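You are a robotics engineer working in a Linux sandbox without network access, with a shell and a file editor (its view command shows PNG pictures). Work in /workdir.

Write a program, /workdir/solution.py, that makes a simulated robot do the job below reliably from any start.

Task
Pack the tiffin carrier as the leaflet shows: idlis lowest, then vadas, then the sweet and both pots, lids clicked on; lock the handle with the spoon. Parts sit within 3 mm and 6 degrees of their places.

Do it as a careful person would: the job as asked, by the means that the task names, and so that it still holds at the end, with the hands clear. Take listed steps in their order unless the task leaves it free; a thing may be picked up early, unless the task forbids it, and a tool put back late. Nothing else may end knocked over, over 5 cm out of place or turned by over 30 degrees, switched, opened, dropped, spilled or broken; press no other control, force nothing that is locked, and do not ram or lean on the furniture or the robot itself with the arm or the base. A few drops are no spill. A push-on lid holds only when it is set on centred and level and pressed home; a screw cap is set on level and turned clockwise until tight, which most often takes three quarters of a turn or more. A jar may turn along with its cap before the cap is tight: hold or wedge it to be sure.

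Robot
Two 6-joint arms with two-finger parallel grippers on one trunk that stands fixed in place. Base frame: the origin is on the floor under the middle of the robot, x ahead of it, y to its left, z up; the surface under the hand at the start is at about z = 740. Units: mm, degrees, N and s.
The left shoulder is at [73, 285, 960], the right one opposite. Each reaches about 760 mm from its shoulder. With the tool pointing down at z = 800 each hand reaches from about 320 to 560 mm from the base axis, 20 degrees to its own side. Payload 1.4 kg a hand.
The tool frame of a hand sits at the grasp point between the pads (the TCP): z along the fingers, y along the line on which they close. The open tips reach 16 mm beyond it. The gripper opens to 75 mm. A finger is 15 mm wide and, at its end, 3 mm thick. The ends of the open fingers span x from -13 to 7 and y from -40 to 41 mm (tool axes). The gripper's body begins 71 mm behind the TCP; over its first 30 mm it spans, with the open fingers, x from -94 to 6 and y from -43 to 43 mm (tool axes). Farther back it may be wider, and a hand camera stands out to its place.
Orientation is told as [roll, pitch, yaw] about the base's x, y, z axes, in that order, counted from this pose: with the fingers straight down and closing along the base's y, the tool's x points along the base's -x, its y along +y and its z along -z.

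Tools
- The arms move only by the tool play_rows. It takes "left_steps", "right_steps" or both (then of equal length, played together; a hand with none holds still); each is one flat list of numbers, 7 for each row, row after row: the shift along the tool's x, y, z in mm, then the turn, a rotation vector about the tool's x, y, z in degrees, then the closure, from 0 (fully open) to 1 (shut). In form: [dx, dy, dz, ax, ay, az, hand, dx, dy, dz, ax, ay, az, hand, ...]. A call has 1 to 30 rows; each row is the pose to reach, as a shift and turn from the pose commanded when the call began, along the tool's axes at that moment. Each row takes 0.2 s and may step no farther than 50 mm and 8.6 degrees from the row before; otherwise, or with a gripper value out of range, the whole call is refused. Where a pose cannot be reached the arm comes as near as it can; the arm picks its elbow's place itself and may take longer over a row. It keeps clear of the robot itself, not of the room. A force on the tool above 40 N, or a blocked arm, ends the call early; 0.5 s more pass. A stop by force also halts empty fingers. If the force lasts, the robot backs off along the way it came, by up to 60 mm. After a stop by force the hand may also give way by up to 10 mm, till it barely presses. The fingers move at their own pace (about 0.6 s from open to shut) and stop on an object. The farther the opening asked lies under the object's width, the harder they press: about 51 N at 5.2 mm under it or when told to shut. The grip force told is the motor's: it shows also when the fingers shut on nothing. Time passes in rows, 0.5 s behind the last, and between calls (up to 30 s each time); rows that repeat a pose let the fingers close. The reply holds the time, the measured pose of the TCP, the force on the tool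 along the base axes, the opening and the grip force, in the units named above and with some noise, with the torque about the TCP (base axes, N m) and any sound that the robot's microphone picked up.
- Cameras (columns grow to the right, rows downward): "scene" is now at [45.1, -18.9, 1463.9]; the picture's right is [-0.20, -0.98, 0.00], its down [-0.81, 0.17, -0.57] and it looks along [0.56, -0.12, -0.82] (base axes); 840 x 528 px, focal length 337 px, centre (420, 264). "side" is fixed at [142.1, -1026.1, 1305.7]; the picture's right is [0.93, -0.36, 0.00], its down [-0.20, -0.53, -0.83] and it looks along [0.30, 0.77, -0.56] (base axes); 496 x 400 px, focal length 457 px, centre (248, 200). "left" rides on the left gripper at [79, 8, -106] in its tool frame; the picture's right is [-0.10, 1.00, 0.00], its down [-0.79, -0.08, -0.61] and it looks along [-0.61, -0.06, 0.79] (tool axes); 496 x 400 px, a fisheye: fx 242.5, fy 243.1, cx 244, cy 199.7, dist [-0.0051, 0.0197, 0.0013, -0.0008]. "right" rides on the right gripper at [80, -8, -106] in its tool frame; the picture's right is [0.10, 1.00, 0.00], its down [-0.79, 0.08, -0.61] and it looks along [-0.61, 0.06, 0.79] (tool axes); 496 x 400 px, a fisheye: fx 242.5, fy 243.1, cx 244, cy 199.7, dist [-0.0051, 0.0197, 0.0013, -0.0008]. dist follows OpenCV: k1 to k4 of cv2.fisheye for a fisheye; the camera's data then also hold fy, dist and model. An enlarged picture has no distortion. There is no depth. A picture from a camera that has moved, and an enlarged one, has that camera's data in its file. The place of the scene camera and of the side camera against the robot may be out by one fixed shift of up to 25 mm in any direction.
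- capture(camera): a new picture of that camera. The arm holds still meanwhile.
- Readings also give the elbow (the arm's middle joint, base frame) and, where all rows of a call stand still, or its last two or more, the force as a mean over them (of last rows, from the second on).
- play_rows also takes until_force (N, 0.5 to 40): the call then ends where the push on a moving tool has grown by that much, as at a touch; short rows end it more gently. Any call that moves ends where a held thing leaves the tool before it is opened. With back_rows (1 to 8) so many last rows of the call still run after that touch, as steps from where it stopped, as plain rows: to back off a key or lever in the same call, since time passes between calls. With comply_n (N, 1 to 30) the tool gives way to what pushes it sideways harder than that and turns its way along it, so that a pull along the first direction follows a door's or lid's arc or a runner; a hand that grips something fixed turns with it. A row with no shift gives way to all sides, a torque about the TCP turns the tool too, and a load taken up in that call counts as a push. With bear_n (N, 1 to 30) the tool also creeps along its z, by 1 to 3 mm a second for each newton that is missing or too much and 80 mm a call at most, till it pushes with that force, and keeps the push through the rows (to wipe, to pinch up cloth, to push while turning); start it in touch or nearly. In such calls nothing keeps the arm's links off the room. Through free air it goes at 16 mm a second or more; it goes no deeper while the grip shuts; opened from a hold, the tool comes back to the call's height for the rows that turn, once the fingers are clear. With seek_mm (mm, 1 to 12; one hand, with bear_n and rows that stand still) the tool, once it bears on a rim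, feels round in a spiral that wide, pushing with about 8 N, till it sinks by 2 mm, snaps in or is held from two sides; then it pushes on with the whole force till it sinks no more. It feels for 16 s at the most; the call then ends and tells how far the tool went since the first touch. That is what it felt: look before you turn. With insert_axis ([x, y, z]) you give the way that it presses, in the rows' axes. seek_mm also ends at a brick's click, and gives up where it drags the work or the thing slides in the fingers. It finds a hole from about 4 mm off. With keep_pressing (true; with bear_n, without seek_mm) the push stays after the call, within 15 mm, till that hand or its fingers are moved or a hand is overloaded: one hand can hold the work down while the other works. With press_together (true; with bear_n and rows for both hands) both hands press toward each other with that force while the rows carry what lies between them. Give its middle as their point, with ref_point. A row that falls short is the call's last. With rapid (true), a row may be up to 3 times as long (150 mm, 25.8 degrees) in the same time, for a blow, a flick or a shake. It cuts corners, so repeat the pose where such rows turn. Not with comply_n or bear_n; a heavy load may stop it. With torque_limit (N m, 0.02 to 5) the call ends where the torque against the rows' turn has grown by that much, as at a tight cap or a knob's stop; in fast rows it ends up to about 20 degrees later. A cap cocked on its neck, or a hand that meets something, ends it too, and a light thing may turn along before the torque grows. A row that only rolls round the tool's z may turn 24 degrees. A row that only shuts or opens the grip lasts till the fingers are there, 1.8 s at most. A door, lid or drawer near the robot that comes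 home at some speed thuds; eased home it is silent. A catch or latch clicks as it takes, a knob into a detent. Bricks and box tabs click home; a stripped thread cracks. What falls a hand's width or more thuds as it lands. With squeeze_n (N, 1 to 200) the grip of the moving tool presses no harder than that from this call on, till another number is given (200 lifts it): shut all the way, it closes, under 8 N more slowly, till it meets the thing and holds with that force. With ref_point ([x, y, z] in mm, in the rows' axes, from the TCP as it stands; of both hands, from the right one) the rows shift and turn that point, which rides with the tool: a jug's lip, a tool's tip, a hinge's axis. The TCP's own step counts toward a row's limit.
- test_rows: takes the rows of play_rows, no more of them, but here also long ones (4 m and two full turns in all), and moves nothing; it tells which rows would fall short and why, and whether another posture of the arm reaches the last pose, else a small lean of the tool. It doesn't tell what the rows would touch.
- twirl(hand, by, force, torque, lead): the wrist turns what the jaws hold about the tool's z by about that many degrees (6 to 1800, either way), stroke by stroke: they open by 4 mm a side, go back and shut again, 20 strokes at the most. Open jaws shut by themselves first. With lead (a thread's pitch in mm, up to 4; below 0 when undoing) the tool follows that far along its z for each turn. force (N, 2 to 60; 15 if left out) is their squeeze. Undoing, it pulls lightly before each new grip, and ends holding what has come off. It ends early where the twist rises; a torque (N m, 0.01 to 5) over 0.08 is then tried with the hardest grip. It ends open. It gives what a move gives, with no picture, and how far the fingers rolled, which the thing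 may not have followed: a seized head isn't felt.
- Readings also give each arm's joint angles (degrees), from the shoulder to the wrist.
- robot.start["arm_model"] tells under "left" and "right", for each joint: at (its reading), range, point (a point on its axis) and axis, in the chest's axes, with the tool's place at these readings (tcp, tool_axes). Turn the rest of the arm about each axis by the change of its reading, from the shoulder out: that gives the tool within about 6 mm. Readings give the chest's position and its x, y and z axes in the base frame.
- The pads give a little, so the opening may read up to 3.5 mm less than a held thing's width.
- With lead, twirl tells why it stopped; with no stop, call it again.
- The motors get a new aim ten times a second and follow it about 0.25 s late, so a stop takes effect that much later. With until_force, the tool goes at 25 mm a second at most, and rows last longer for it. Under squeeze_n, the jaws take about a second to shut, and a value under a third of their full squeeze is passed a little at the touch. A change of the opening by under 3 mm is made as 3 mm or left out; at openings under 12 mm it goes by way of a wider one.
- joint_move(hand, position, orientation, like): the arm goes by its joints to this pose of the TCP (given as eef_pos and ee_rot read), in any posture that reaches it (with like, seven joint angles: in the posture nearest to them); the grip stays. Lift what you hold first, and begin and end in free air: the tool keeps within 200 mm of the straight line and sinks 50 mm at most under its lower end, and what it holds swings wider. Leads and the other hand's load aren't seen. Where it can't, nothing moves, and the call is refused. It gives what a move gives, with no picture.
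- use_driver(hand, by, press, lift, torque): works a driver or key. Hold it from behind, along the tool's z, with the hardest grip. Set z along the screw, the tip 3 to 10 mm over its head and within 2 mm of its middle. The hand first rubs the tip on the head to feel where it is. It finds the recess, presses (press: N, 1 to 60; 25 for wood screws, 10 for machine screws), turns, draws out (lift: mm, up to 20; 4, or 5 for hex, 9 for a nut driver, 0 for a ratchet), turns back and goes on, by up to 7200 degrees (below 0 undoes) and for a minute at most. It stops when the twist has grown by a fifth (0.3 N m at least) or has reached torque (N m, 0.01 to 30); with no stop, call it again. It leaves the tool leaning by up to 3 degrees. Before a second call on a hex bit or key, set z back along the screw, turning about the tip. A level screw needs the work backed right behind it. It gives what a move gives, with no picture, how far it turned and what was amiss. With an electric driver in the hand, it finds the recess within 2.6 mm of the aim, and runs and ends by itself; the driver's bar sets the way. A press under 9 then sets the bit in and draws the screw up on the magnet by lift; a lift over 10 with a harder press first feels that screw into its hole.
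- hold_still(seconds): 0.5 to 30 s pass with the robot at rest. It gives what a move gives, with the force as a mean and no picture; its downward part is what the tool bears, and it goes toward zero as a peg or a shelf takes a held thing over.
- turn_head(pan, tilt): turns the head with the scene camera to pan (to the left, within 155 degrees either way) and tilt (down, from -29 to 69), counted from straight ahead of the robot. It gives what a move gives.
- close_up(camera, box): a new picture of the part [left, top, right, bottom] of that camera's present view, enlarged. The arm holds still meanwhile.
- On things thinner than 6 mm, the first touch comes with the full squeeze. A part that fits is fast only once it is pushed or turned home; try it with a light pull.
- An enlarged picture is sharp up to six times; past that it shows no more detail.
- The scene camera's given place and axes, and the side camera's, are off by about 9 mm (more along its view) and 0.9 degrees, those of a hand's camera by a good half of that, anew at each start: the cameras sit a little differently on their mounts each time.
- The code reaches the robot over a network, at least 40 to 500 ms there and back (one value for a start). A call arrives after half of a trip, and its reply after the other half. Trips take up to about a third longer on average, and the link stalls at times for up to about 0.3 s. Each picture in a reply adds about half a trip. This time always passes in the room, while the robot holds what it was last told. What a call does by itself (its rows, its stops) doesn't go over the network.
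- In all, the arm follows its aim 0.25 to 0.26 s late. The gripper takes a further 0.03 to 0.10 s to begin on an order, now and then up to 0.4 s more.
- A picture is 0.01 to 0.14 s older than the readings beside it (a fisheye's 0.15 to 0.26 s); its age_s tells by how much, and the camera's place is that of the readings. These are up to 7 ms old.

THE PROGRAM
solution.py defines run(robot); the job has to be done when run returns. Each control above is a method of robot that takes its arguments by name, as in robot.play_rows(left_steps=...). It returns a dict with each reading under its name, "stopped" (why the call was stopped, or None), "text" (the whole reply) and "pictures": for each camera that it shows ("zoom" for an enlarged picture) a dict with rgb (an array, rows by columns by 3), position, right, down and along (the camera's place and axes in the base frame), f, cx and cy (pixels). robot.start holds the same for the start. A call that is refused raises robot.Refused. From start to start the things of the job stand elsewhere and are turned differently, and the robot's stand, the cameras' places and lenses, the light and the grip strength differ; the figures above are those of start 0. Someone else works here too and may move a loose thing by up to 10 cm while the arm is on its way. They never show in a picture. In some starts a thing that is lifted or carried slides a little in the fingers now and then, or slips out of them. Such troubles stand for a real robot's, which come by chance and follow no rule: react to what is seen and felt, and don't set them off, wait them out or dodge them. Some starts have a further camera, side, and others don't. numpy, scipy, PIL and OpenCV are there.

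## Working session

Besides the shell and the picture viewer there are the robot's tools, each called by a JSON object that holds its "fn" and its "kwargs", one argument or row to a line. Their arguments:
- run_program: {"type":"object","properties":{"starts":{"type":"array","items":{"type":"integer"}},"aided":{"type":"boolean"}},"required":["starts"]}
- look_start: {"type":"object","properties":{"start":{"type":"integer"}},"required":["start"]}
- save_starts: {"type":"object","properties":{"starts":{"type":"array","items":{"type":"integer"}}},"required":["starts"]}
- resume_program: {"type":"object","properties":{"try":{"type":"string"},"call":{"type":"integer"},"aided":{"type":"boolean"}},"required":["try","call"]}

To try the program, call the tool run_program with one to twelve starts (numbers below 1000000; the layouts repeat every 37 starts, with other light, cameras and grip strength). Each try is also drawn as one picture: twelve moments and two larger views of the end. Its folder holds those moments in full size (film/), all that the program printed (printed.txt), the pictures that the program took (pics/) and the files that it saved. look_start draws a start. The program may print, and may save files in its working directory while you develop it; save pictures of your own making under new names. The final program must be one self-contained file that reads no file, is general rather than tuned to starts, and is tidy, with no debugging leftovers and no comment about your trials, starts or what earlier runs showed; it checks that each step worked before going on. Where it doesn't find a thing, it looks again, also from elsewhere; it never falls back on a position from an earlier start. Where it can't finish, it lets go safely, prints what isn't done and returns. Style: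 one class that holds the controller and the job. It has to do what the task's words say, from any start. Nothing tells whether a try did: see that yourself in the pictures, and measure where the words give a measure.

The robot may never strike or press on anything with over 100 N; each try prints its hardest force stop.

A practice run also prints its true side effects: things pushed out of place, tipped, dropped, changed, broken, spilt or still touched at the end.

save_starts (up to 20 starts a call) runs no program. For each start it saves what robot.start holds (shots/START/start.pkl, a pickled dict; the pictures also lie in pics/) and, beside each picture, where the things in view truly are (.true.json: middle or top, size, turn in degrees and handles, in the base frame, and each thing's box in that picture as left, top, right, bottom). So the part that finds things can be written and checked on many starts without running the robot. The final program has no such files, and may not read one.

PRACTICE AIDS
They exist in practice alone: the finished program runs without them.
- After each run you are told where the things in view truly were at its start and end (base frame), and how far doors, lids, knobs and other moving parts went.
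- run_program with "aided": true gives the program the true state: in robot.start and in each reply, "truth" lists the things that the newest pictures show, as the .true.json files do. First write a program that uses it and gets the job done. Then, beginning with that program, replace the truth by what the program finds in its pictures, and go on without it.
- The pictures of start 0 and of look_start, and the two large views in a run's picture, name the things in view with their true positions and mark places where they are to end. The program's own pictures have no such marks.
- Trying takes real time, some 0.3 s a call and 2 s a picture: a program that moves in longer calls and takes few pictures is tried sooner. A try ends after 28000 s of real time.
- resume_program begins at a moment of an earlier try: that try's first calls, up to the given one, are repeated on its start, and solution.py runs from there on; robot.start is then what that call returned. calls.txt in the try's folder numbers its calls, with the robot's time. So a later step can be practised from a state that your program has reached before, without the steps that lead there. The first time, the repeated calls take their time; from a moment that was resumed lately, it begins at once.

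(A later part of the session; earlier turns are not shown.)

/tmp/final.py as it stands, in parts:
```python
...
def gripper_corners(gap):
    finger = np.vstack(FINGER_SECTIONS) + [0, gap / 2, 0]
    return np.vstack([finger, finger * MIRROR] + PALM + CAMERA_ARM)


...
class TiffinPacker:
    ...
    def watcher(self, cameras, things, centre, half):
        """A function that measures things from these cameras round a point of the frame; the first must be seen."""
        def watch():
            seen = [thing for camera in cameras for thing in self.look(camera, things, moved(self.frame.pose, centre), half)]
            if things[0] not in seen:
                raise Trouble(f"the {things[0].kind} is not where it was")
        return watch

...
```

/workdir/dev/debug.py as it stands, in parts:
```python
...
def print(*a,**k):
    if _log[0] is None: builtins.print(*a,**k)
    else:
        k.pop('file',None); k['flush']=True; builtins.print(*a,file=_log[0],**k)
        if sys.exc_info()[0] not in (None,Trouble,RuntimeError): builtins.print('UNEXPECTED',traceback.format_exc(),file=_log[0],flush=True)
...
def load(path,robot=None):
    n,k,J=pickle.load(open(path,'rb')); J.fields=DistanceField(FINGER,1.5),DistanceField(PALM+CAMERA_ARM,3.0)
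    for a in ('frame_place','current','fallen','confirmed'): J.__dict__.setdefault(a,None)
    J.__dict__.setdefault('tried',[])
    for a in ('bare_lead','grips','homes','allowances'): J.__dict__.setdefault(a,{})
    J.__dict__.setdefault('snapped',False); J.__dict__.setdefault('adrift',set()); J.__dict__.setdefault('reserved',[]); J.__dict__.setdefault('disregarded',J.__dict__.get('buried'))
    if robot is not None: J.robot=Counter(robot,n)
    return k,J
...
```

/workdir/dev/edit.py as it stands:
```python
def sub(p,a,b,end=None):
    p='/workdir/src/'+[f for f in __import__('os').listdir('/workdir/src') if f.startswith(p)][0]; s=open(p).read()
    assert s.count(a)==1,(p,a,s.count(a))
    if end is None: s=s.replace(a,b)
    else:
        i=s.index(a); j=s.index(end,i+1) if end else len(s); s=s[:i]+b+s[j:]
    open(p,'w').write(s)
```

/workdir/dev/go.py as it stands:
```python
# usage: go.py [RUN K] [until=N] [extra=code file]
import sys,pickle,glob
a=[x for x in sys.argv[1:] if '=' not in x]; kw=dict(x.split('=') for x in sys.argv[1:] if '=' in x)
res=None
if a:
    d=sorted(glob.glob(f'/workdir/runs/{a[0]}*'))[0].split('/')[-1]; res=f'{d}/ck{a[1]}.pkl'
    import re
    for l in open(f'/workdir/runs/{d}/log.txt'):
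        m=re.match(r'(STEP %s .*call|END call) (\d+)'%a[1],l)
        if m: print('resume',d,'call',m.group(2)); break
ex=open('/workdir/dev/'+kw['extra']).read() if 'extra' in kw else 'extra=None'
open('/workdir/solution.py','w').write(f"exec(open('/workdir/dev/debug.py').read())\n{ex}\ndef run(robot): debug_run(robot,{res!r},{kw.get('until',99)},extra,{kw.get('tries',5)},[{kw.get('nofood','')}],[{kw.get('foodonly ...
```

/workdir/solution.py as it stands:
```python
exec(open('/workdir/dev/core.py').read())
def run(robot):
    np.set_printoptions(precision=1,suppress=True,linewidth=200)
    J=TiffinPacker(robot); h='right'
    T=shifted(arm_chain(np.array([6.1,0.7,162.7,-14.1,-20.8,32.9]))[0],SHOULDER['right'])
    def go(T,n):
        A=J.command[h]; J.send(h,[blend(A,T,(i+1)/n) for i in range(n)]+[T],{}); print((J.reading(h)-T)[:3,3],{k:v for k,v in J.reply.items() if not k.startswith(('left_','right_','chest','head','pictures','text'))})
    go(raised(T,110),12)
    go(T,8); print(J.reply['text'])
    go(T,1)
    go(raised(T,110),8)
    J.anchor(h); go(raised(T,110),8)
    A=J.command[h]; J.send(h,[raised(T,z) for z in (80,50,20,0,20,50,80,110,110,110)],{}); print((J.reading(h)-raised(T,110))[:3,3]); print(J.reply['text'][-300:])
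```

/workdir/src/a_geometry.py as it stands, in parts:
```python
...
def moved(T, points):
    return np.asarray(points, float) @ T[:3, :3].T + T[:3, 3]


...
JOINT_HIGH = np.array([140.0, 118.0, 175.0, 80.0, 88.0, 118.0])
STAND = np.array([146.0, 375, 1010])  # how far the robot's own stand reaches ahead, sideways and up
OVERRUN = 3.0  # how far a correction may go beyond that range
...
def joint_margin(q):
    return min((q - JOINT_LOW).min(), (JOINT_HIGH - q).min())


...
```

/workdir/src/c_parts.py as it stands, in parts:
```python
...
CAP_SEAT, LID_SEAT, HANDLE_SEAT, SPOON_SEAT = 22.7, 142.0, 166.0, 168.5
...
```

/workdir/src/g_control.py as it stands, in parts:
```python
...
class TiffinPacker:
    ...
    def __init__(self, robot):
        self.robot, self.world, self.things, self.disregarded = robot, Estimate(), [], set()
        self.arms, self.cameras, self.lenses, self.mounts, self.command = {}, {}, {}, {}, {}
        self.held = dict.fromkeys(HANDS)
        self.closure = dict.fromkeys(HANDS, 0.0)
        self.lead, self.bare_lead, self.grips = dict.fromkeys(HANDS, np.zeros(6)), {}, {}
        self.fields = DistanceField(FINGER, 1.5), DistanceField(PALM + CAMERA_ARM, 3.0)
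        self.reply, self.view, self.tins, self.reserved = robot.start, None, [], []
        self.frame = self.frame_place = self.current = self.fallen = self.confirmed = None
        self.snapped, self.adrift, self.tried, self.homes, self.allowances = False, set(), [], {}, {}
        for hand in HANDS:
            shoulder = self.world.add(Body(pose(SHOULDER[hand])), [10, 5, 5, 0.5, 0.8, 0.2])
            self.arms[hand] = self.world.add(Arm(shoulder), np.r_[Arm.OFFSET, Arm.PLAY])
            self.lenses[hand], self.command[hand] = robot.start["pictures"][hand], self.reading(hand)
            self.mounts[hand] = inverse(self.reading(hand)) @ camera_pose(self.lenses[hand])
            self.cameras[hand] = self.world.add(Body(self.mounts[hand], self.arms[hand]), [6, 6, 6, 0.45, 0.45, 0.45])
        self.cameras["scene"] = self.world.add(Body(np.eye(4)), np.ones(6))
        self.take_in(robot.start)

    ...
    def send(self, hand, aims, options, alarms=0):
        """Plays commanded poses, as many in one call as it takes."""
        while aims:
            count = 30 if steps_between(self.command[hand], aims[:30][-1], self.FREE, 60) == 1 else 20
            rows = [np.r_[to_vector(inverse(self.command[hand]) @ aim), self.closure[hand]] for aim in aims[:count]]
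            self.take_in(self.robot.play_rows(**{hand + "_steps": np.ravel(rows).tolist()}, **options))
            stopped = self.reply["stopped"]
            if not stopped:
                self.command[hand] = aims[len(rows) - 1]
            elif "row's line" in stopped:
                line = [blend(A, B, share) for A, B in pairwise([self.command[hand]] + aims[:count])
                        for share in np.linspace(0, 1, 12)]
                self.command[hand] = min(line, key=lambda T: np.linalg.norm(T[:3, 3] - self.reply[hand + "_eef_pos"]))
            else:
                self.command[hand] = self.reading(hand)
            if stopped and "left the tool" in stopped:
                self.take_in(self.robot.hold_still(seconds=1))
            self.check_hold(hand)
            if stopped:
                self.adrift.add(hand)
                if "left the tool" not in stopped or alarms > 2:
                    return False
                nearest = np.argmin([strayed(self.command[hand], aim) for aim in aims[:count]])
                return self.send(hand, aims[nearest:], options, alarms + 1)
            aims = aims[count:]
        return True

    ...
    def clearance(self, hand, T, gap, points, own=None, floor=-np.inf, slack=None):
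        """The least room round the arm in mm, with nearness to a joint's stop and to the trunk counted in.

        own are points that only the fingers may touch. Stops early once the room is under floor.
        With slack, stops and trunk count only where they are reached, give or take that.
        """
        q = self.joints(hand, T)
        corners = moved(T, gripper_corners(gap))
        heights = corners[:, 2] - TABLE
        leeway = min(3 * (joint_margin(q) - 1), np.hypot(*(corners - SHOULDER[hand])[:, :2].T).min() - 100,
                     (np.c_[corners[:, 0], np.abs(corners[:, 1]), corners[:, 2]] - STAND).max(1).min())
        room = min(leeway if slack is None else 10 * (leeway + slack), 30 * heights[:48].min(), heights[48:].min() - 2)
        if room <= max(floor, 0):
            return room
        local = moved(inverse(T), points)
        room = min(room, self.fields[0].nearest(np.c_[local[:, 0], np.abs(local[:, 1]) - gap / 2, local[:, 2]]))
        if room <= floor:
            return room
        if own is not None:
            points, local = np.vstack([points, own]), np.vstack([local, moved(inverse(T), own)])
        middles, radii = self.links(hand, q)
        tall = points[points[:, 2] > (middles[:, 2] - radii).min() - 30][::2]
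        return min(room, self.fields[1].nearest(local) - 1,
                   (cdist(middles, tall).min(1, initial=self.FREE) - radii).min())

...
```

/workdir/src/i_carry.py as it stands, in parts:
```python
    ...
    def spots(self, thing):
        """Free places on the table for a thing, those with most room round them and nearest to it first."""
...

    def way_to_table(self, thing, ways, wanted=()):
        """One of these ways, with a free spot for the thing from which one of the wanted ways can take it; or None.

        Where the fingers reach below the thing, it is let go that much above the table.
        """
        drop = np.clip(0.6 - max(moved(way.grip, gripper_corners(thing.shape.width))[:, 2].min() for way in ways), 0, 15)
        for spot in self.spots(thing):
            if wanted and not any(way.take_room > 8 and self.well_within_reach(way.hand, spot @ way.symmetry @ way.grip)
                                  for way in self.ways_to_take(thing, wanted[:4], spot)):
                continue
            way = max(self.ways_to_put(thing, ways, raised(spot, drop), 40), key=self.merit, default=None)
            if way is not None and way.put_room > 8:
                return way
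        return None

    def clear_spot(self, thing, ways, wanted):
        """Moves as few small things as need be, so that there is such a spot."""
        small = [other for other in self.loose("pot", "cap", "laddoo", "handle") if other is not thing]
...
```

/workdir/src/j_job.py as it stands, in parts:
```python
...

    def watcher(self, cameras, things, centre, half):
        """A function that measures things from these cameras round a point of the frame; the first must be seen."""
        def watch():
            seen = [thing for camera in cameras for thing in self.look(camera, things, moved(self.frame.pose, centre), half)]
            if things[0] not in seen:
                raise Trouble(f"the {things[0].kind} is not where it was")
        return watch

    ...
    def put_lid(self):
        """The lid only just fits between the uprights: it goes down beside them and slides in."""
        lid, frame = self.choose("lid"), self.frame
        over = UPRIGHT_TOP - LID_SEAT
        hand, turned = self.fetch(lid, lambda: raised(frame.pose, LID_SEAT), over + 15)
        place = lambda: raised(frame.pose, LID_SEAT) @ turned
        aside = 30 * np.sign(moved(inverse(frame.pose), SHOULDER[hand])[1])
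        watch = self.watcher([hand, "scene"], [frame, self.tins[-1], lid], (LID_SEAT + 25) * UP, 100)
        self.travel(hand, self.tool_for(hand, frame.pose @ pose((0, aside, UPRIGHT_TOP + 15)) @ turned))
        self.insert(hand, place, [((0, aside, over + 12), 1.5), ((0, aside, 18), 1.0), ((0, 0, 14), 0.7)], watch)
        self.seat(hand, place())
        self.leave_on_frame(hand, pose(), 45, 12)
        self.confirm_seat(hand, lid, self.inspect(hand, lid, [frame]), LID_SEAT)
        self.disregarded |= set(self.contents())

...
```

```bash
cd /workdir; cp -r src /tmp/src_c12; cat > /tmp/e1.py <<'E'
exec(open('/workdir/dev/edit.py').read())
sub('a','''STAND = np.array([146.0, 375, 1010])  # how far the robot's own stand reaches ahead, sideways and up''',
'''BODY = np.array([[165.0, 432, 870], [150, 395, 1010]])  # how far the robot's stand and trunk reach ahead, sideways and up''')
sub('g','''        leeway = min(3 * (joint_margin(q) - 1), np.hypot(*(corners - SHOULDER[hand])[:, :2].T).min() - 100,
                     (np.c_[corners[:, 0], np.abs(corners[:, 1]), corners[:, 2]] - STAND).max(1).min())
''','''        beside = np.c_[corners[:, 0], np.abs(corners[:, 1]), corners[:, 2]][:, None] - BODY
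        leeway = min(3 * (joint_margin(q) - 1), beside.max(2).min() - self.body_margin)
''')
sub('g','''        self.snapped, self.adrift, self.tried, self.homes, self.allowances = False, set(), [], {}, {}
''','''        self.snapped, self.adrift, self.tried, self.homes, self.allowances = False, set(), [], {}, {}
        self.body_margin = 0.0
''')
sub('g','''            stopped = self.reply["stopped"]
            if not stopped:''','''            stopped = self.reply["stopped"] or self.reply.get(hand + " hand out of reach, approached as far as the arm can")
            if stopped and "robot's body" in stopped:
                self.body_margin += 6
            if not stopped:''')
sub('i' if 'def way_to_table' in open('/workdir/src/i_carry.py').read() else 'h','''        for spot in self.spots(thing):
            if wanted and not any(''','''        tight = []
        for spot in self.spots(thing):
            if wanted and not any(''')
sub('i','''            if way is not None and way.put_room > 8:
                return way
        return None
''','''            if way is not None and way.put_room > 8:
                return way
            if way is not None and way.put_room > 2:
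                tight.append(way)
        return max(tight, key=lambda way: round(way.put_room), default=None)
''')
sub('j','''    def watcher(self, cameras, things, centre, half):
        """A function that measures things from these cameras round a point of the frame; the first must be seen."""
''','''    def watcher(self, cameras, things, centre, half, marks=1):
        """A function that measures things from these cameras round a point of the frame.

        The first so many things are the marks, of which one must be seen.
        """
''')
sub('j','''            if things[0] not in seen:
''','''            if not any(thing in seen for thing in things[:marks]):
''')
sub('j','''[frame, self.tins[-1], lid], (LID_SEAT + 25) * UP, 100)''','''[frame, self.tins[-1], lid], (LID_SEAT + 25) * UP, 100, marks=2)''')
E
python /tmp/e1.py; grep -n "STAND\|BODY" src/*.py dev/mock.py dev/debug.py; sed -i "s/J.__dict__.setdefault('tried',\[\])/J.__dict__.setdefault('tried',[]); J.__dict__.setdefault('body_margin',0.)/" dev/debug.py
cat > /tmp/k4.py <<'E'
exec(open('/workdir/dev/core.py').read())
S=[s for s in pickle.load(open('/tmp/S.pkl','rb')) if s[3]<100]
B=np.array([s[2] for s in S])>0
C=np.array([moved(T,gripper_corners(75)) for h,T,b,s in S]); C[...,1]=np.abs(C[...,1])
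l=(C[:,:,None]-BODY).max(3).min((1,2)); print(np.sort(l[B])[-12:],(l[~B]<0).sum())
E
python /tmp/k4.py; cat dev/mock.py | head -60; cat src/c_parts.py | sed -n 1,155p
```

```text
src/a_geometry.py:106:BODY = np.array([[165.0, 432, 870], [150, 395, 1010]])  # how far the robot's stand and trunk reach ahead, sideways and up
src/g_control.py:226:        beside = np.c_[corners[:, 0], np.abs(corners[:, 1]), corners[:, 2]][:, None] - BODY
[-2.29 -2.27 -2.26 -2.25 -2.22 -1.74 -1.6  -1.44 -1.15 -0.78 -0.38  2.99] 630
# perfect robot, no pictures: tests the planning alone
exec(open('/workdir/dev/core.py').read())
import types
_mod=types.ModuleType('tiffin_dev'); sys.modules['tiffin_dev']=_mod
for _c in (Body,Arm,Estimate,PlanView): _c.__module__='tiffin_dev'; setattr(_mod,_c.__name__,_c)
Body.__getstate__=lambda s:{k:v for k,v in s.__dict__.items() if k!='shape'}
def _bs(s,d): s.__dict__.update(d); s.shape=SHAPES.get(s.kind)
Body.__setstate__=_bs
class Mock(TiffinPacker):
    def __init__(s,n,verbose):
        class R: start=pickle.load(open(f'/workdir/shots/{n}/start.pkl','rb'))
        super().__init__(R); s.n=n; s.reply=dict(s.reply); s.v=verbose; s.log=[]; s.rows=0
    def play(s,hand,path,**o):
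        q=s.joints(hand,path[-1]); s.rows+=len(path)
        m=min(joint_margin(s.joints(hand,T)) for T in path)
        if m<0: s.log.append(f'LIMIT{m:.0f}')
        s.arms[hand].read=q; s.lead[hand]*=0; s.arms[hand].correct(); return True
    def set_gap(s,hand,gap,**o): s.arms[hand].gap=max(gap,s.w if 'squeeze_n' in o else 0); s.w=0
    def look(s,c,things,*a,**k): return things
    def look_at(s,*a,**k): return True
    def calibrate(s,h): pass
    def travel(s,hand,goal,**k):
        try: super().travel(hand,goal,**k)
        except Trouble:
            pickle.dump((hand,goal,{k:v for k,v in s.__dict__.items() if k not in('robot','fields','set_gap')}),open(f'/tmp/trav{s.n}.pkl','wb')); raise
    def shut_on(s,hand,thing): s.arms[hand].gap=thing.shape.width; return True
    def press(s,cap):
        h=super().press(cap); s.snapped=True; cap.local[:2,3]+=[-1.5*np.sign(-cap.local[0,3])*-1-1,2.8]; return h
    def take(s,thing,way):
        sg=s.set_gap
        def f(hand,gap,**o): s.w=thing.shape.width; sg(hand,gap,**o)
        s.set_gap=f; P=to_polar(way.grip)
        s.log.append(f"{thing.kind}:{way.hand[0]}{P[4]:.0f}/{P[5]:.0f}({way.take_room:.0f},{way.put_room:.0f})")
        r=super().take(thing,way); del s.set_gap; return r
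    def pull_nearer(s,t): s.log.append('PULL'); super().pull_nearer(t)
    def seat(s,h,p,d=0,trims=0): return super().seat(h,p,0)
    def put_on_table(s,hand,place): s.log.append(f'>[{place[0,3]:.0f},{place[1,3]:.0f},{heading(place[:,0]):.0f}]'); super().put_on_table(hand,place)
    def note(s,*a):
        if a[0]=='pull': s.log.append(f'<{a[1]},{a[2][0]},{a[3]},off{a[4]:.0f},t{180-a[5]:.0f},r{a[6]:.1f}>')
        if a[0]=='shift': s.log.append(f'shift{a[3]:.1f}')
        if a[0]=='touch': s.log.append(f't{a[1][0]}{a[2]:.1f}<{wrap(a[3][0]-heading(s.frame.pose[:,0])):.0f},{a[3][1]:.0f},{a[3][2]:.0f}>')
    def find_all(s):
        L,top=pickle.load(open(f'/workdir/dev/layout{s.n}.pkl','rb'))
        s.view=PlanView.__new__(PlanView); s.view.top=top
        for k,T in L: s.things.append(s.world.add(Body(trued(T),kind=k),np.ones(6)*.1))
        s.frame=s.loose('frame')[0]
if __name__=='__main__':
    import traceback
    for n in map(int,sys.argv[1:]):
        J=Mock(n,True); t0=time.time(); J.w=0
        try:
            for nm,st in J.steps(): J.current=None; J.tried=[]; st()
        except Trouble as e: J.log.append('TROUBLE '+str(e)+' @'+'/'.join(f.name for f in traceback.extract_tb(e.__traceback__)[2:]))
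        print(n,f'{time.time()-t0:.0f}s rows',J.rows,' '.join(J.log),flush=True)


# ---------------------------------------------------------------- the parts of the carrier and the things round it

TABLE = 740.0
TIN_HEIGHT, TIN_PITCH, TIN_FLOOR, BASE_FLOOR = 52.0, 46.0, 6.0, 4.0
UPRIGHT_X, UPRIGHT_TOP = 61.0, 186.0
CAP_SEAT, LID_SEAT, HANDLE_SEAT, SPOON_SEAT = 22.7, 142.0, 166.0, 168.5
SOFT = 1.5  # the squeeze that is asked for with food; the fingers pass it by a few newtons
CAKES, FOOD = ("idli", "vada"), ("idli", "vada", "laddoo", "pot")
SPOON_HOME, SPOON_TIP, SPOON_NECK = 18.6, 97.0, -53.0
# Places in a tin, whose x runs from upright to upright.
BACK, FRONT_LEFT, FRONT_RIGHT = np.array([[0, 30, TIN_FLOOR], [-26, -15, TIN_FLOOR], [26, -15, TIN_FLOOR]])


def marked(colour, height, *patches, yaws=(0,), ignored=(), inland=12):
    """What a thing shows from above: patches of a colour at a height, to be tried at these turns."""
    return SimpleNamespace(colour=colour, height=height, patches=patches, yaws=yaws, ignored=ignored, inland=inland)


def part(solids, mark, count=1, period=0, edges=(), bodies=(), skin=None, grips=(), width=0.0, opening=0.0,
         least_gap=None, squeeze=40.0, growth=0.35, off_tone=0.0, pinch=None):
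    """period: degrees after which it looks the same (0: round). width, opening and squeeze belong to its grips."""
    corners = np.vstack(solids)
    if pinch is not None:
        grips = [pinch.grip(tilt, side, 0) for tilt in (0, 10, 18, 26, 32, 38, 44, 50, 54)
                 for side in range(-pinch.side, pinch.side + 1, 4)]
    skin = np.vstack([skin_of(solid) for solid in solids]) if skin is None else skin
    return SimpleNamespace(
        planes=np.array([planes_of(solid) for solid in solids]), mark=mark, count=count, period=period,
        edges=np.vstack(list(edges) + [np.zeros((0, 16))]), bodies=bodies, skin=skin, grips=list(grips),
        width=width, least_gap=width - 7 if least_gap is None else least_gap, opening=opening,
        squeeze=squeeze, growth=growth, off_tone=off_tone, pinch=pinch, height=corners[:, 2].max(),
        radius=np.hypot(*corners[:, :2].T).max(), breadth=corners[:, 1].max(),
        spun=period and len(mark.yaws) == 1,
        footprint=corners[ConvexHull(corners[:, :2]).vertices] * [1, 1, 0])


def grip(point, pad, yaw, tilt, side=0.0):
    """The tool's pose that brings the pads' point (x, z) to a point of a part."""
    R = aimed(yaw, tilt, side)
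    return pose(point - R @ [pad[0], 0, pad[1]], R)


def pinched(height, pad, play, side=0):
    """How a round thing is held: at a height, by a point of the pads give or take, and how far askew at most."""
    return SimpleNamespace(play=play, side=side,
                           grip=lambda tilt, askew, off: grip(height * UP, (pad[0] + off, pad[1]), 0, tilt, askew))


def frame_shape():
    inner, outer, half, head, shoulder = UPRIGHT_X - 1.35, UPRIGHT_X + 1.35, 8.6, 4.9, 179.4
    upright = np.vstack([box((inner, outer), (-half, half), (8, shoulder)), box((inner, outer), (-head, head), (UPRIGHT_TOP,))])
    top = [face(rectangle(inner, outer, -head, head, UPRIGHT_TOP), skip=[0, 2], weight=3)]
    for sign, x in ((-1, inner), (1, outer)):
        slope = [[inner, sign * head, UPRIGHT_TOP], [outer, sign * head, UPRIGHT_TOP],
                 [outer, sign * half, shoulder], [inner, sign * half, shoulder]]
        eye = [[x, -5.1, 170.7], [x, 5.1, 170.7], [x, 5.1, 177.1], [x, -5.1, 177.1]]
        top += [face(slope, EITHER, unit([0, sign * (UPRIGHT_TOP - shoulder), half - head]), skip=[0, 2], weight=2),
                face(eye, EITHER, np.array([sign, 0, 0]), weight=2)]
    return part(both_ends([upright]) + [lathe([(62, 0), (62, 2)], 20)], marked("steel", 4, circle(61, 0)), period=180,
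                edges=[face(circle(62.6, 3.6))] + both_ends(top), bodies=[(b, EITHER, 0.4) for b in both_ends([upright])],
                skin=np.vstack([skin_of(b) for b in both_ends([upright])] + [circle(62.6, 4, 60)]),
                grips=[grip(np.array([UPRIGHT_X, 0, 165]), (-3, 2), yaw, tilt)
                       for yaw in (90, -90, 0, 180) for tilt in (0, 15, 30, 42, 54)],
                width=17, least_gap=1.1, opening=42)


def tin_shape():
    lugs = both_ends([box((57, 67), (y - 1.5, y + 1.5), (30, 43)) for y in (-11.35, 11.35)])
    tops = both_ends([face(rectangle(60, 67.2, y - 1.6, y + 1.6, 43), skip=[3], weight=2) for y in (-11.35, 11.35)])
    rings = [circle(56.7, z, 110 if z > 50 else 60) for z in (TIN_HEIGHT, 45, 38, 30, 22, 15, 8)]
    return part(wall(56.5, 57, 0, 50) + [lathe([(56, 0), (56, TIN_FLOOR - 1.5)], 20)], marked("steel", TIN_HEIGHT, circle(56, 0)),
                count=3, period=180, edges=tops + [face(circle(55.6, 51.7, 60), hole=True, weight=0.6)],
                bodies=[(lathe([(57.75, 49.6), (57.45, TIN_HEIGHT)]), BRIGHT, 1)], off_tone=0.35,
                skin=np.vstack(rings + [skin_of(lug, 6) for lug in lugs]),
                grips=[grip(57 * along(at) + TIN_HEIGHT * UP, (-8, -7), at + way, tilt)
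                       for at in (40, 55, 70, 80, 90, 100, 110, 125, 140) for way in (90, -90)
                       for tilt in (0, 12, 22, 32, 42, 52, 60)],
                width=3, least_gap=1.1, opening=26)


def handle_shape():
    bar = lathe([(6.1, -45.7), (7.1, -44.2), (7.1, 44.2), (6.1, 45.7)], 16)[:, ::-1] + 42 * UP
    slot = face(rectangle(UPRIGHT_X - 2.5, UPRIGHT_X + 2.5, -9.4, 9.4, 4.6), hole=True, weight=2)
    return part([box((-69, 69), (-13.7, 13.7), (0, 3)), lathe([(7, -46), (7, 46)], 12)[:, ::-1] + 42 * UP],
                marked("black", 42, rectangle(-44, 44, -6, 6, 0), yaws=range(0, 180, 5)), period=180,
                edges=[face(rectangle(-69.1, 69.1, -13.8, 13.8, 4.6))] + both_ends([slot]), bodies=[(bar, DARK, 0.7)],
                grips=[grip(42 * UP, (-2, 5), 0, tilt, side) for tilt in (0, 10, 20, 30, 40) for side in (0, -15, 15)],
                width=14, opening=40)


def spoon_shape():
    stem = np.array([[SPOON_NECK, -4.1], [91, -4.1], [SPOON_TIP, -2], [SPOON_TIP, 2], [91, 4.1], [SPOON_NECK, 4.1]])
    bowl = np.vstack([circle(15 * np.cos(a), 5.9 + 1.7 * np.sin(a), 32, (-74.8, 0), 22 / 15) for a in (-0.8, 0, 0.8)])
    return part([box((SPOON_NECK, SPOON_TIP), (-4, 4), (3, 5)), np.vstack([circle(14, z, 16, (-75, 0), 1.5) for z in (2, 5)])],
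                marked("steel", 16, np.c_[stem, np.zeros(6)], circle(14, 0, 16, (-75, 0), 1.5), yaws=range(0, 360, 5)),
                period=360,
                edges=[face(np.c_[stem, np.full(6, 5.4)], skip=[5])], bodies=[(bowl, BRIGHT, 0.7)],
                grips=[grip(np.array([-25, 0, 3.5]), (1, 13), yaw, tilt) for yaw in (0, 180) for tilt in (0, 10, 20, 30)],
                width=8, opening=30)


def cake_shape(radius, height, shoulder, colour, tone, off_tone):
    return part([lathe([(radius - 3, 3), (radius - 3, height - 4)], 16)], marked(colour, height / 2, circle(radius - 3, 0)),
                count=3, bodies=[(lathe(cushion(radius, height, shoulder)), tone, 1)],
                skin=lathe(cushion(radius, height, shoulder)[4::2], 32),
                pinch=pinched(11, (1.5, 12.5), 1.5, 8), width=47.2, opening=64, squeeze=SOFT, growth=0.4, off_tone=off_tone)


def cap_shape(base):
    """A pot's lid: alone, or at this height on the pot that it is clicked to."""
    return part([lathe([(22, 0), (22, base + 9)], 16)], marked("blue", base + 8, circle(21, 0)), count=2,
                bodies=[(lathe([(23.7, base), (23.7, base + 9.7), (22.9, base + 10.5)]), BLUE, 1)],
                skin=np.vstack([lathe([(23.3, base + 1), (23.3, base + 10)], 32), circle(12, base + 10, 12)]
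                               + [circle(21, z, 32) for z in np.arange(2, base, 10)]),
                pinch=pinched(base + 5.5, (1.5, 13), 3), width=46, opening=64, squeeze=8)


def leaflet_shape():
    sheet = np.vstack([box((0, 8), (-215, 215), (0,)), box((150, 200), (-215, 215), (0, 265))])
    foot = marked("steel", 0, rectangle(0, 50, -213, 213, 0), yaws=range(-60, 61, 4),
                  ignored=[rectangle(40, 90, -250, 250, 0)], inland=60)
    return part([sheet], foot, period=360, skin=skin_of(sheet, 14))


SHAPES = {
    "frame": frame_shape(), "tin": tin_shape(), "handle": handle_shape(), "spoon": spoon_shape(),
    "idli": cake_shape(23.8, 23, 0.54, "steel", BRIGHT, 0.85), "vada": cake_shape(23.8, 21, 0.48, "fried", BROWN, 0.5),
    "lid": part([lathe([(57, 0), (57, 6)], 20), lathe([(10, 6), (10, 23)], 12)], marked("steel", 8, circle(57, 0)),
                edges=[face(circle(58.3, 7.5)), face(circle(11.1, 23.7, 16), EITHER)],
                skin=np.vstack([circle(r, 7.5, int(r * 1.4)) for r in (58, 45, 32, 20)] + [lathe([(11, 15), (11, 24)], 16)]),
                pinch=pinched(16.5, (1, 11), 0), width=22, opening=48),
    "pot": part([lathe([(20, 0), (20, 28)], 16)], marked("chutney", 26, circle(16, 0)), count=2,
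                edges=[face(circle(21.3, 29.9)), face(circle(20, 29.9), GREY, hole=True)], growth=0.2, off_tone=0.7,
                bodies=[(lathe([(20.2, 0), (21, 1), (21, 28)]), EITHER, 0.6)], skin=lathe([(21, 10), (21, 20), (21, 30)], 32),
                pinch=pinched(23, (0, 10), 4.5), width=42, opening=60, squeeze=12),
    "cap": cap_shape(0),
    "laddoo": part([lathe([(19, 3), (19, 27)], 16)], marked("orange", 26, circle(16, 0)),
                   bodies=[(lathe([(19.5, 14.5), (19.9, 19), (19.2, 25.5), (14.7, 30.5), (8, 35.5)]), YELLOW, 1),
                           (lathe([(17.5, 0), (23, 15.5)]), RED, 0.7)], off_tone=0.9,
                   skin=lathe([(21, 6), (23.5, 16), (19.5, 25), (10, 35)], 32),
                   pinch=pinched(16, (1, 10.5), 2.5), width=46.8, opening=64, squeeze=SOFT),
    "tray": part([box((-88, 88), (-130, 130), (0, 2))], marked("green", 8, rectangle(-86, 86, -128, 128, 0), yaws=range(0, 180, 5)),
                 period=180,
                 skin=np.vstack([skin_of(box(xs, ys, (10, 11)), 8) for xs, ys in (
                     ((-88, -84), (-130, 130)), ((84, 88), (-130, 130)), ((-88, 88), (-130, -126)), ((-88, 88), (126, 130)))])),
    "rest": part([box((-62, 62), (-17, 17), (0, 5))], None, count=0),
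    "leaflet": leaflet_shape(),
}
CLOSED_POT = cap_shape(CAP_SEAT)
# Where shut fingers are laid on a thing to pull it: so far ahead of its middle and so high, their tips so far beyond
# that point, and aimed so far below it.
PULLS = {"tin": (51, TIN_HEIGHT, 15, 0), "lid": (38, 7.5, 0, 14), "frame": (30, 4, 0, 14), "cap": (4, 10.5, 0, 12),
         "pot": (-20, 30, 7, 8), "laddoo": (-7, 35.5, 6, 8)}
```

```bash
cd /workdir; python dev/go.py tries=5; (nice -n 10 python dev/mock.py 0 3 5 7 10 11 13 16 17 18 8 > /tmp/mock_all.txt 2>&1 &)
```

```text
(no output)
```

{"fn": "run_program", "kwargs": {
  "starts": [93,92,74,77]
}}

```text
start 93: the program ran to its end; ended at 2365 s after 1002 calls; force stops 0; side effects: none; picture: runs/036_start93/film.png
truly, at the start (base frame, mm): tiffin frame middle [543.0, -250.0, 833.0], turned 174.0 degrees; tiffin tin middle [388.0, -171.0, 766.0], turned 178.0 degrees; tiffin tin middle [549.0, -409.0, 766.0], turned 172.0 degrees; tiffin tin middle [644.0, 6.0, 766.0], turned 8.0 degrees; idli middle [431.0, 158.0, 755.0], turned -100.0 degrees; vada middle [354.0, 172.0, 754.0], turned -100.0 degrees; idli middle [417.0, 81.0, 755.0], turned -100.0 degrees; vada middle [340.0, 95.0, 754.0], turned -100.0 degrees; idli middle [403.0, 5.0, 755.0], turned -100.0 degrees; vada middle [326.0, 18.0, 754.0], turned -100.0 degrees; chutney pot middle [428.0, -316.0, 755.0], turned -163.0 degrees; chutney pot middle [324.0, -393.0, 755.0], turned -67.0 degrees; laddoo sweet middle [268.0, -199.0, 758.0], turned -69.0 degrees; tiffin lid middle [644.0, -688.0, 752.0], turned -14.0 degrees; carrying handle middle [443.0, -518.0, 765.0], turned 169.0 degrees; tiffin spoon middle [361.0, -661.0, 754.0], turned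 -91.0 degrees
truly, at the end (base frame, mm): tiffin frame middle [374.0, -135.0, 833.0], turned -118.0 degrees; tiffin tin middle [375.0, -134.0, 770.0], turned -119.0 degrees; tiffin tin middle [374.0, -134.0, 862.0], turned -119.0 degrees; tiffin tin middle [374.0, -135.0, 816.0], turned 61.0 degrees; idli middle [400.0, -148.0, 761.0], turned -109.0 degrees; vada middle [399.0, -148.0, 806.0], turned -108.0 degrees; idli middle [348.0, -150.0, 761.0], turned -91.0 degrees; vada middle [347.0, -148.0, 806.0], turned -102.0 degrees; idli middle [374.0, -103.0, 761.0], turned -36.0 degrees; vada middle [374.0, -103.0, 806.0], turned -65.0 degrees; chutney pot middle [375.0, -103.0, 857.0], turned -72.0 degrees; chutney pot middle [350.0, -148.0, 857.0], turned -17.0 degrees; laddoo sweet middle [400.0, -148.0, 860.0], turned 163.0 degrees; tiffin lid middle [375.0, -134.0, 894.0], turned 55.0 degrees; carrying handle middle [426.0, -562.0, 751.0], turned 169.0 degrees; tiffin spoon middle [361.0, -661.0, 754.0], turned -91.0 degrees
FAILED RuntimeError('gave up at the handle')

start 92: the program ran to its end; ended at 2344 s after 1036 calls; force stops 0; side effects: none; picture: runs/036_start92/film.png
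truly, at the start (base frame, mm): tiffin frame middle [678.0, -123.0, 833.0], turned 158.0 degrees; tiffin tin middle [408.0, -165.0, 766.0], turned 172.0 degrees; tiffin tin middle [631.0, -327.0, 766.0], turned 15.0 degrees; tiffin tin middle [776.0, 227.0, 766.0], turned 137.0 degrees; idli middle [506.0, 266.0, 755.0], turned -98.0 degrees; vada middle [429.0, 276.0, 754.0], turned -98.0 degrees; idli middle [496.0, 188.0, 755.0], turned -98.0 degrees; vada middle [418.0, 199.0, 754.0], turned -98.0 degrees; idli middle [485.0, 111.0, 755.0], turned -98.0 degrees; vada middle [408.0, 122.0, 754.0], turned -98.0 degrees; chutney pot middle [390.0, -322.0, 755.0], turned -49.0 degrees; chutney pot middle [573.0, -463.0, 755.0], turned -7.0 degrees; laddoo sweet middle [701.0, 46.0, 758.0], turned 108.0 degrees; tiffin lid middle [703.0, -512.0, 752.0], turned -22.0 degrees; carrying handle middle [511.0, -486.0, 765.0], turned -89.0 degrees; tiffin spoon middle [437.0, -519.0, 754.0], turned -91.0 degrees
truly, at the end (base frame, mm): tiffin frame middle [402.0, -27.0, 833.0], turned -121.0 degrees; tiffin tin middle [404.0, -26.0, 770.0], turned -121.0 degrees; tiffin tin middle [402.0, -26.0, 816.0], turned 59.0 degrees; tiffin tin middle [403.0, -26.0, 862.0], turned 58.0 degrees; idli middle [427.0, -41.0, 761.0], turned -133.0 degrees; vada middle [427.0, -42.0, 806.0], turned -130.0 degrees; idli middle [376.0, -39.0, 761.0], turned -120.0 degrees; vada middle [375.0, -41.0, 806.0], turned -124.0 degrees; idli middle [404.0, 5.0, 761.0], turned -61.0 degrees; vada middle [403.0, 4.0, 806.0], turned -68.0 degrees; chutney pot middle [404.0, 2.0, 857.0], turned 38.0 degrees; chutney pot middle [376.0, -42.0, 857.0], turned 41.0 degrees; laddoo sweet middle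 [427.0, -42.0, 860.0], turned 115.0 degrees; tiffin lid middle [404.0, -26.0, 894.0], turned -3.0 degrees; carrying handle middle [403.0, -27.0, 931.0], turned 59.0 degrees; tiffin spoon middle [393.0, -42.0, 912.0], turned -121.0 degrees

start 74: the program ran to its end; ended at 2407 s after 1074 calls; force stops 0; side effects: none; picture: runs/036_start74/film.png
truly, at the start (base frame, mm): tiffin frame middle [496.0, -198.0, 833.0], turned 89.0 degrees; tiffin tin middle [595.0, -13.0, 766.0], turned -27.0 degrees; tiffin tin middle [592.0, -367.0, 766.0], turned 97.0 degrees; tiffin tin middle [566.0, 191.0, 766.0], turned -54.0 degrees; idli middle [366.0, 153.0, 755.0], turned -85.0 degrees; vada middle [288.0, 146.0, 754.0], turned -85.0 degrees; idli middle [372.0, 75.0, 755.0], turned -85.0 degrees; vada middle [294.0, 69.0, 754.0], turned -85.0 degrees; idli middle [378.0, -3.0, 755.0], turned -85.0 degrees; vada middle [301.0, -9.0, 754.0], turned -85.0 degrees; chutney pot middle [264.0, -421.0, 755.0], turned -159.0 degrees; chutney pot middle [476.0, -341.0, 755.0], turned 57.0 degrees; laddoo sweet middle [379.0, -215.0, 758.0], turned -168.0 degrees; tiffin lid middle [652.0, -545.0, 752.0], turned 178.0 degrees; carrying handle middle [407.0, -504.0, 765.0], turned 135.0 degrees; tiffin spoon middle [298.0, -566.0, 754.0], turned -90.0 degrees
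truly, at the end (base frame, mm): tiffin frame middle [372.0, -137.0, 833.0], turned 61.0 degrees; tiffin tin middle [373.0, -137.0, 770.0], turned 61.0 degrees; tiffin tin middle [372.0, -137.0, 816.0], turned -119.0 degrees; tiffin tin middle [373.0, -136.0, 862.0], turned -119.0 degrees; idli middle [397.0, -152.0, 761.0], turned -85.0 degrees; vada middle [398.0, -151.0, 806.0], turned 5.0 degrees; idli middle [347.0, -152.0, 761.0], turned -89.0 degrees; vada middle [346.0, -152.0, 806.0], turned -81.0 degrees; idli middle [373.0, -105.0, 761.0], turned -54.0 degrees; vada middle [372.0, -106.0, 806.0], turned 30.0 degrees; chutney pot middle [349.0, -150.0, 857.0], turned -69.0 degrees; chutney pot middle [372.0, -105.0, 857.0], turned 155.0 degrees; laddoo sweet middle [398.0, -151.0, 860.0], turned 153.0 degrees; tiffin lid middle [374.0, -137.0, 894.0], turned -132.0 degrees; carrying handle middle [373.0, -137.0, 931.0], turned -119.0 degrees; tiffin spoon middle [362.0, -153.0, 912.0], turned -119.0 degrees

start 77: the program ran to its end; ended at 2573 s after 1110 calls; force stops 0; side effects: none; picture: runs/036_start77/film.png
truly, at the start (base frame, mm): tiffin frame middle [488.0, -211.0, 833.0], turned -91.0 degrees; tiffin tin middle [619.0, -17.0, 766.0], turned 10.0 degrees; tiffin tin middle [475.0, -370.0, 766.0], turned 94.0 degrees; tiffin tin middle [694.0, 149.0, 766.0], turned -25.0 degrees; idli middle [432.0, 172.0, 755.0], turned -106.0 degrees; vada middle [357.0, 194.0, 754.0], turned -106.0 degrees; idli middle [410.0, 97.0, 755.0], turned -106.0 degrees; vada middle [335.0, 119.0, 754.0], turned -106.0 degrees; idli middle [388.0, 23.0, 755.0], turned -106.0 degrees; vada middle [314.0, 44.0, 754.0], turned -106.0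 degrees; chutney pot middle [342.0, -275.0, 755.0], turned 58.0 degrees; chutney pot middle [316.0, -655.0, 755.0], turned 46.0 degrees; laddoo sweet middle [304.0, -83.0, 758.0], turned -31.0 degrees; tiffin lid middle [608.0, -519.0, 752.0], turned -88.0 degrees; carrying handle middle [436.0, -613.0, 765.0], turned -75.0 degrees; tiffin spoon middle [315.0, -504.0, 754.0], turned -83.0 degrees
truly, at the end (base frame, mm): tiffin frame middle [382.0, -124.0, 833.0], turned -117.0 degrees; tiffin tin middle [383.0, -123.0, 816.0], turned 63.0 degrees; tiffin tin middle [383.0, -123.0, 770.0], turned -117.0 degrees; tiffin tin middle [382.0, -123.0, 862.0], turned 63.0 degrees; idli middle [409.0, -137.0, 761.0], turned -114.0 degrees; vada middle [407.0, -137.0, 806.0], turned -104.0 degrees; idli middle [358.0, -138.0, 761.0], turned -128.0 degrees; vada middle [358.0, -139.0, 806.0], turned -92.0 degrees; idli middle [382.0, -91.0, 761.0], turned -55.0 degrees; vada middle [381.0, -92.0, 806.0], turned -69.0 degrees; chutney pot middle [383.0, -92.0, 857.0], turned 107.0 degrees; chutney pot middle [357.0, -138.0, 857.0], turned 129.0 degrees; laddoo sweet middle [411.0, -136.0, 860.0], turned 11.0 degrees; tiffin lid middle [383.0, -123.0, 894.0], turned -35.0 degrees; carrying handle middle [382.0, -124.0, 931.0], turned 64.0 degrees; tiffin spoon middle [374.0, -141.0, 912.0], turned -116.0 degrees
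```

```bash
cd /workdir; cat /tmp/mock_all.txt | cut -c1-700; W=170 dev/lg 036_start93 17 22 | head -70
```

```text
0 183s rows 3972 LIMIT-1 laddoo:r26/0(34,19) >[320,-260,40] frame:r15/0(36,39) >[380,-140,-120] tin:r32/0(39,13) idli:l24/8(16,6) idli:l30/-8(18,5) idli:l44/0(17,7) tin:r12/0(25,19) vada:l30/8(16,6) vada:l34/-8(15,6) vada:l44/0(12,7) tin:l32/0(39,19) laddoo:r44/0(17,8) pot:r42/0(18,9) pot:r8/0(20,6) cap:r38/0(11,5) tr10.0<57,8,0> shift7.3 cap:r14/0(39,5) tr10.0<135,8,0> shift3.6 lid:r38/0(28,16) handle:r20/0(39,28) spoon:r0/0(7,15) >[380,-500,-90] spoon:r34/0(19,37)
3 166s rows 4311 LIMIT-3 cap:r18/0(26,23) >[280,-200,60] laddoo:r18/0(22,37) >[500,-40,30] frame:r15/0(35,39) >[390,-120,-118] tin:r22/0(39,14) idli:l24/8(16,6) idli:l34/-8(16,5) idli:l44/0(16,7) tin:r42/0(28,33) >[620,-120,-120] tin:r22/0(38,14) vada:l30/8(12,6) vada:l34/-8(16,6) vada:l44/0(14,7) tin:l52/0(16,13) >[560,-140,90] tin:r22/0(20,19) laddoo:l44/0(13,8) pot:r42/0(21,9) pot:r8/0(35,6) cap:r38/0(14,5) tr10.0<58,8,0> shift7.3 cap:r10/0(27,5) tr10.0<148,8,0> shift4.9 lid:r32/0(39,17) handle:r20/0(39,28) spoon:r0/0(8,22) >[420,-500,-90] spoon:r34/0(19,39)
5 162s rows 4062 tin:r22/0(39,39) >[460,-220,0] frame:r30/0(37,39) >[420,-70,-124] tin:r22/0(39,14) idli:l26/8(15,6) idli:l34/-8(16,5) idli:l44/0(15,7) tin:l32/0(39,31) >[580,40,90] tin:r32/0(10,13) vada:l30/8(15,6) vada:l34/-8(14,6) vada:l44/0(14,7) tin:r22/0(33,19) laddoo:r0/0(10,14) >[540,-120,-70] laddoo:r44/0(15,8) pot:r42/0(26,9) pot:r8/0(16,6) cap:r30/0(8,5) tl10.0<49,16,0> shift6.9 cap:r10/0(39,5) tr10.0<124,8,0> shift4.9 lid:r32/0(16,16) handle:r20/0(39,28) spoon:r0/0(7,11) >[360,-500,-90] spoon:r34/0(19,36)
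7 164s rows 3929 LIMIT-2 frame:r15/0(39,39) >[420,-120,-127] tin:r32/0(39,13) idli:l26/8(16,6) idli:l30/-8(17,5) idli:l44/0(14,7) tin:r22/0(39,14) vada:l30/8(14,6) vada:l34/-8(18,6) vada:l44/0(10,7) tin:l32/0(39,19) laddoo:l44/0(18,8) pot:r0/0(6,19) >[280,-140,70] pot:r42/0(26,9) pot:r26/0(29,28) >[560,-200,10] pot:r8/0(17,6) cap:r4/0(26,5) tr10.0<79,8,0> shift7.3 cap:r10/0(39,5) tr10.0<157,8,0> shift3.6 lid:r26/0(39,17) handle:r20/0(37,28) spoon:r0/0(8,9) >[400,-520,-90] spoon:r34/0(19,17)
10 128s rows 4169 frame:r30/0(39,39) >[460,-60,-132] tin:l22/0(33,37) >[540,80,60] tin:r32/0(39,13) idli:l26/8(15,6) idli:l30/-8(15,5) idli:l44/0(17,7) tin:r22/0(39,14) vada:l30/8(12,6) vada:l34/-8(10,6) vada:l44/-0(5,7) tin:l32/0(39,19) laddoo:l44/0(17,8) pot:r42/0(30,9) pot:r8/0(6,6) cap:r38/0(13,5) tl10.0<51,20,3> shift7.3 cap:r14/0(26,5) tr10.0<147,8,0> shift3.6 lid:r32/0(23,16) handle:r20/0(39,26) spoon:r0/0(8,39) >[440,-600,-120] spoon:r34/0(19,32)
11 184s rows 3935 LIMIT-3 frame:r15/0(39,39) >[420,-90,-125] tin:r22/0(39,14) idli:l26/8(15,6) idli:l34/-8(14,5) idli:l44/0(16,7) tin:l42/0(33,33) >[560,-20,-30] tin:r22/0(9,14) vada:l30/8(12,6) vada:l34/-8(15,6) vada:l44/0(15,7) tin:l32/0(39,19) laddoo:l44/0(18,8) pot:r42/0(30,9) pot:r38/0(24,19) >[540,-160,30] pot:r10/0(29,6) cap:r38/0(9,5) tr10.0<104,8,0> shift7.3 cap:r10/0(21,5) tr10.0<125,8,0> shift3.6 lid:r26/0(29,16) handle:r20/0(39,28) spoon:r0/0(7,9) >[440,-540,-90] spoon:r34/0(19,26)
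13 186s rows 4317 frame:r30/0(39,39) >[430,-90,-125] tin:l12/0(39,30) >[560,60,60] tin:r32/0(16,13) idli:l26/8(15,6) idli:l30/-8(15,5) idli:l44/0(15,7) tin:r22/0(21,14) vada:l30/8(15,6) vada:l34/-8(19,6) vada:l44/0(12,7) tin:l42/0(33,10) >[560,-20,30] tin:r32/0(23,19) laddoo:l44/0(18,8) pot:r42/0(20,9) pot:r38/0(22,20) >[440,40,10] pot:r8/0(18,6) cap:r38/0(13,5) tr10.0<-149,14,-2> shift7.3 cap:r10/0(14,5) tr10.0<124,8,0> shift4.8 lid:r50/0(4,16) handle:r20/0(39,28) spoon:r0/0(8,39) >[400,-500,60] spoon:r34/0(19,39)
16 157s rows 4339 LIMIT-4 cap:r26/0(39,26) >[500,-200,10] frame:r30/0(39,39) >[380,-130,-119] tin:r22/0(39,14) idli:l24/8(15,6) idli:l34/-8(16,5) idli:l44/0(18,7) tin:l42/0(29,29) >[560,-40,90] tin:r12/0(21,18) vada:l30/8(10,6) vada:l34/-8(14,6) vada:l44/0(16,7) tin:l42/0(29,29) >[560,-40,-90] tin:r22/0(27,19) laddoo:l44/0(18,8) pot:l32/0(15,18) >[460,-20,-40] pot:r42/0(13,9) pot:r8/0(39,6) cap:r38/0(18,5) tr10.0<59,8,0> shift7.3 cap:r10/0(39,5) tr10.0<134,8,0> shift3.6 lid:r44/0(16,15) handle:r20/0(39,28) spoon:r0/0(7,13) >[420,-520,-90] spoon:r34/0(19,37)
17 177s rows 4578 LIMIT-4 cap:r26/0(23,26) >[520,-120,20] frame:r42/0(39,39) >[390,-110,-117] tin:l52/0(16,16) >[600,0,60] tin:r32/0(13,13) idli:l24/8(14,6) idli:l34/-8(18,5) idli:l44/0(15,7) tin:r42/0(33,29) >[640,-200,30] tin:r22/0(29,14) vada:l30/8(15,6) vada:l34/-8(15,6) vada:l44/0(14,7) laddoo:r44/0(19,19) >[580,-220,10] tin:l52/0(16,16) >[400,-260,90] tin:r22/0(39,19) laddoo:r44/0(18,8) pot:r42/0(15,9) pot:r26/0(21,39) >[540,-440,-20] pot:r8/0(38,6) cap:r38/0(15,5) tr10.0<57,8,0> shift7.3 cap:r0/0(17,5) tr10.0<147,8,0> shift4.9 lid:r44/0(13,15) handle:r20/0(39,28) spoon:r0/0(8,19) >[460,-520,-90] spoon:r34/0(19,39)
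18 141s rows 4287 LIMIT-5 LIMIT-0 cap:l32/0(35,35) >[540,-80,-40] frame:r54/0(39,39) >[410,-40,-122] tin:r22/0(39,14) idli:l26/8(13,6) idli:l34/-8(16,5) idli:l44/0(15,7) tin:r22/0(39,14) vada:l30/8(13,6) vada:l34/-8(17,6) vada:l44/0(17,7) PULL <tin,l,80,off0,t52,r0.0> tin:l52/0(14,10) >[500,-200,90] tin:r22/0(39,19) PULL <laddoo,l,35,off0,t52,r0.8> laddoo:l44/0(5,8) pot:r42/0(30,9) pot:r18/0(26,39) >[560,-340,0] pot:r8/0(34,6) cap:r38/0(19,5) tl10.0<47,12,0> shift7.3 cap:r10/0(38,5) tr10.0<-136,8,0> shift4.9 lid:r50/0(4,16) handle:r20/0(39,28) spoon:r0/0(8,20) >[520,-540,-90] spoon:r34/0(19,33)
8 107s rows 3976 cap:r18/0(23,39) >[400,-280,0] frame:r30/0(39,39) >[370,-150,-121] tin:r22/0(19,14) idli:l24/8(14,6) idli:l30/-8(17,5) idli:l44/0(15,7) tin:r12/0(36,18) vada:l30/8(15,6) vada:l34/-8(18,6) vada:l44/0(12,7) tin:l32/0(24,19) laddoo:r44/0(18,8) pot:r42/0(19,9) pot:r8/0(39,6) cap:r38/0(17,5) tr10.0<46,8,0> shift7.3 cap:r10/0(18,5) tr10.0<136,8,0> shift3.6 lid:r32/0(18,17) handle:r20/0(39,28) spoon:r0/0(7,16) >[340,-480,-90] spoon:r34/0(19,32)
== 036_start93
STEP 17 the carrier's lid call 813 t 2016 real 2852 cpu 232
#813 pull lid right 80 15.00 136.00 0.00
#821 pull touch [4.15 -4.43 0.81] [2.3, -1.3, 0.9]
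#822 pulled [-68.47 22.57 -8.28] [1.8, -0.1, 0.3]
#834 pull lid right 80 15.00 136.00 0.00
#840 pull touch [4.07 -1.81 -0.44] [-3.6, 3.8, 3.3]
#841 pulled [-68.26 24.08 -7.86] [2.0, 0.1, 0.4]
#854 pull lid right 80 15.00 136.00 0.00
#860 pull touch [3.87 -2.91 0.28] [-0.2, 0.5, -0.3]
#861 pulled [-68.50 25.11 -8.41] [1.0, -1.5, -0.1]
#873 pull lid right 80 0.00 140.00 0.64
#881 pull touch [3.78 -3.65 -0.44] [-1.3, 1.7, 0.4]
#882 pulled [-56.00 38.83 -0.44] [2.6, -1.4, 0.0]
#884 TAKE lid0 right tilt 44 side 0 room 20/14 at [604 -670 740]
#894 taken True [0.1 -0.0 -0.8 -0.1 -0.0 -0.1]
#915 seat [1.15 1.87 0.36]
#919 lid off [-1.99 0.48 -0.54 0.03 -0.20 160.20]
STEP 18 the handle call 919 t 2264 real 3306 cpu 268
#919 TAKE handle0 right tilt 20 side 0 room 39/29 at [444 -523 740]
#928 taken True [0.7 -0.4 0.4 -0.4 -0.1 0.1]
#929 STOP r1 the held thing lef
TROUBLE the handle slipped out of the fingers @ travel/travel/play/send/send/check_hold
#930 RECOVER 1
TROUBLE lost the handle @recover/recover/find_fallen/find_again
#950 RECOVER 2
TROUBLE lost the handle @recover/recover/find_fallen/find_again
#967 RECOVER 3
TROUBLE lost the handle @recover/recover/find_fallen/find_again
#985 RECOVER 4
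TROUBLE lost the handle @recover/recover/find_fallen/find_again
```

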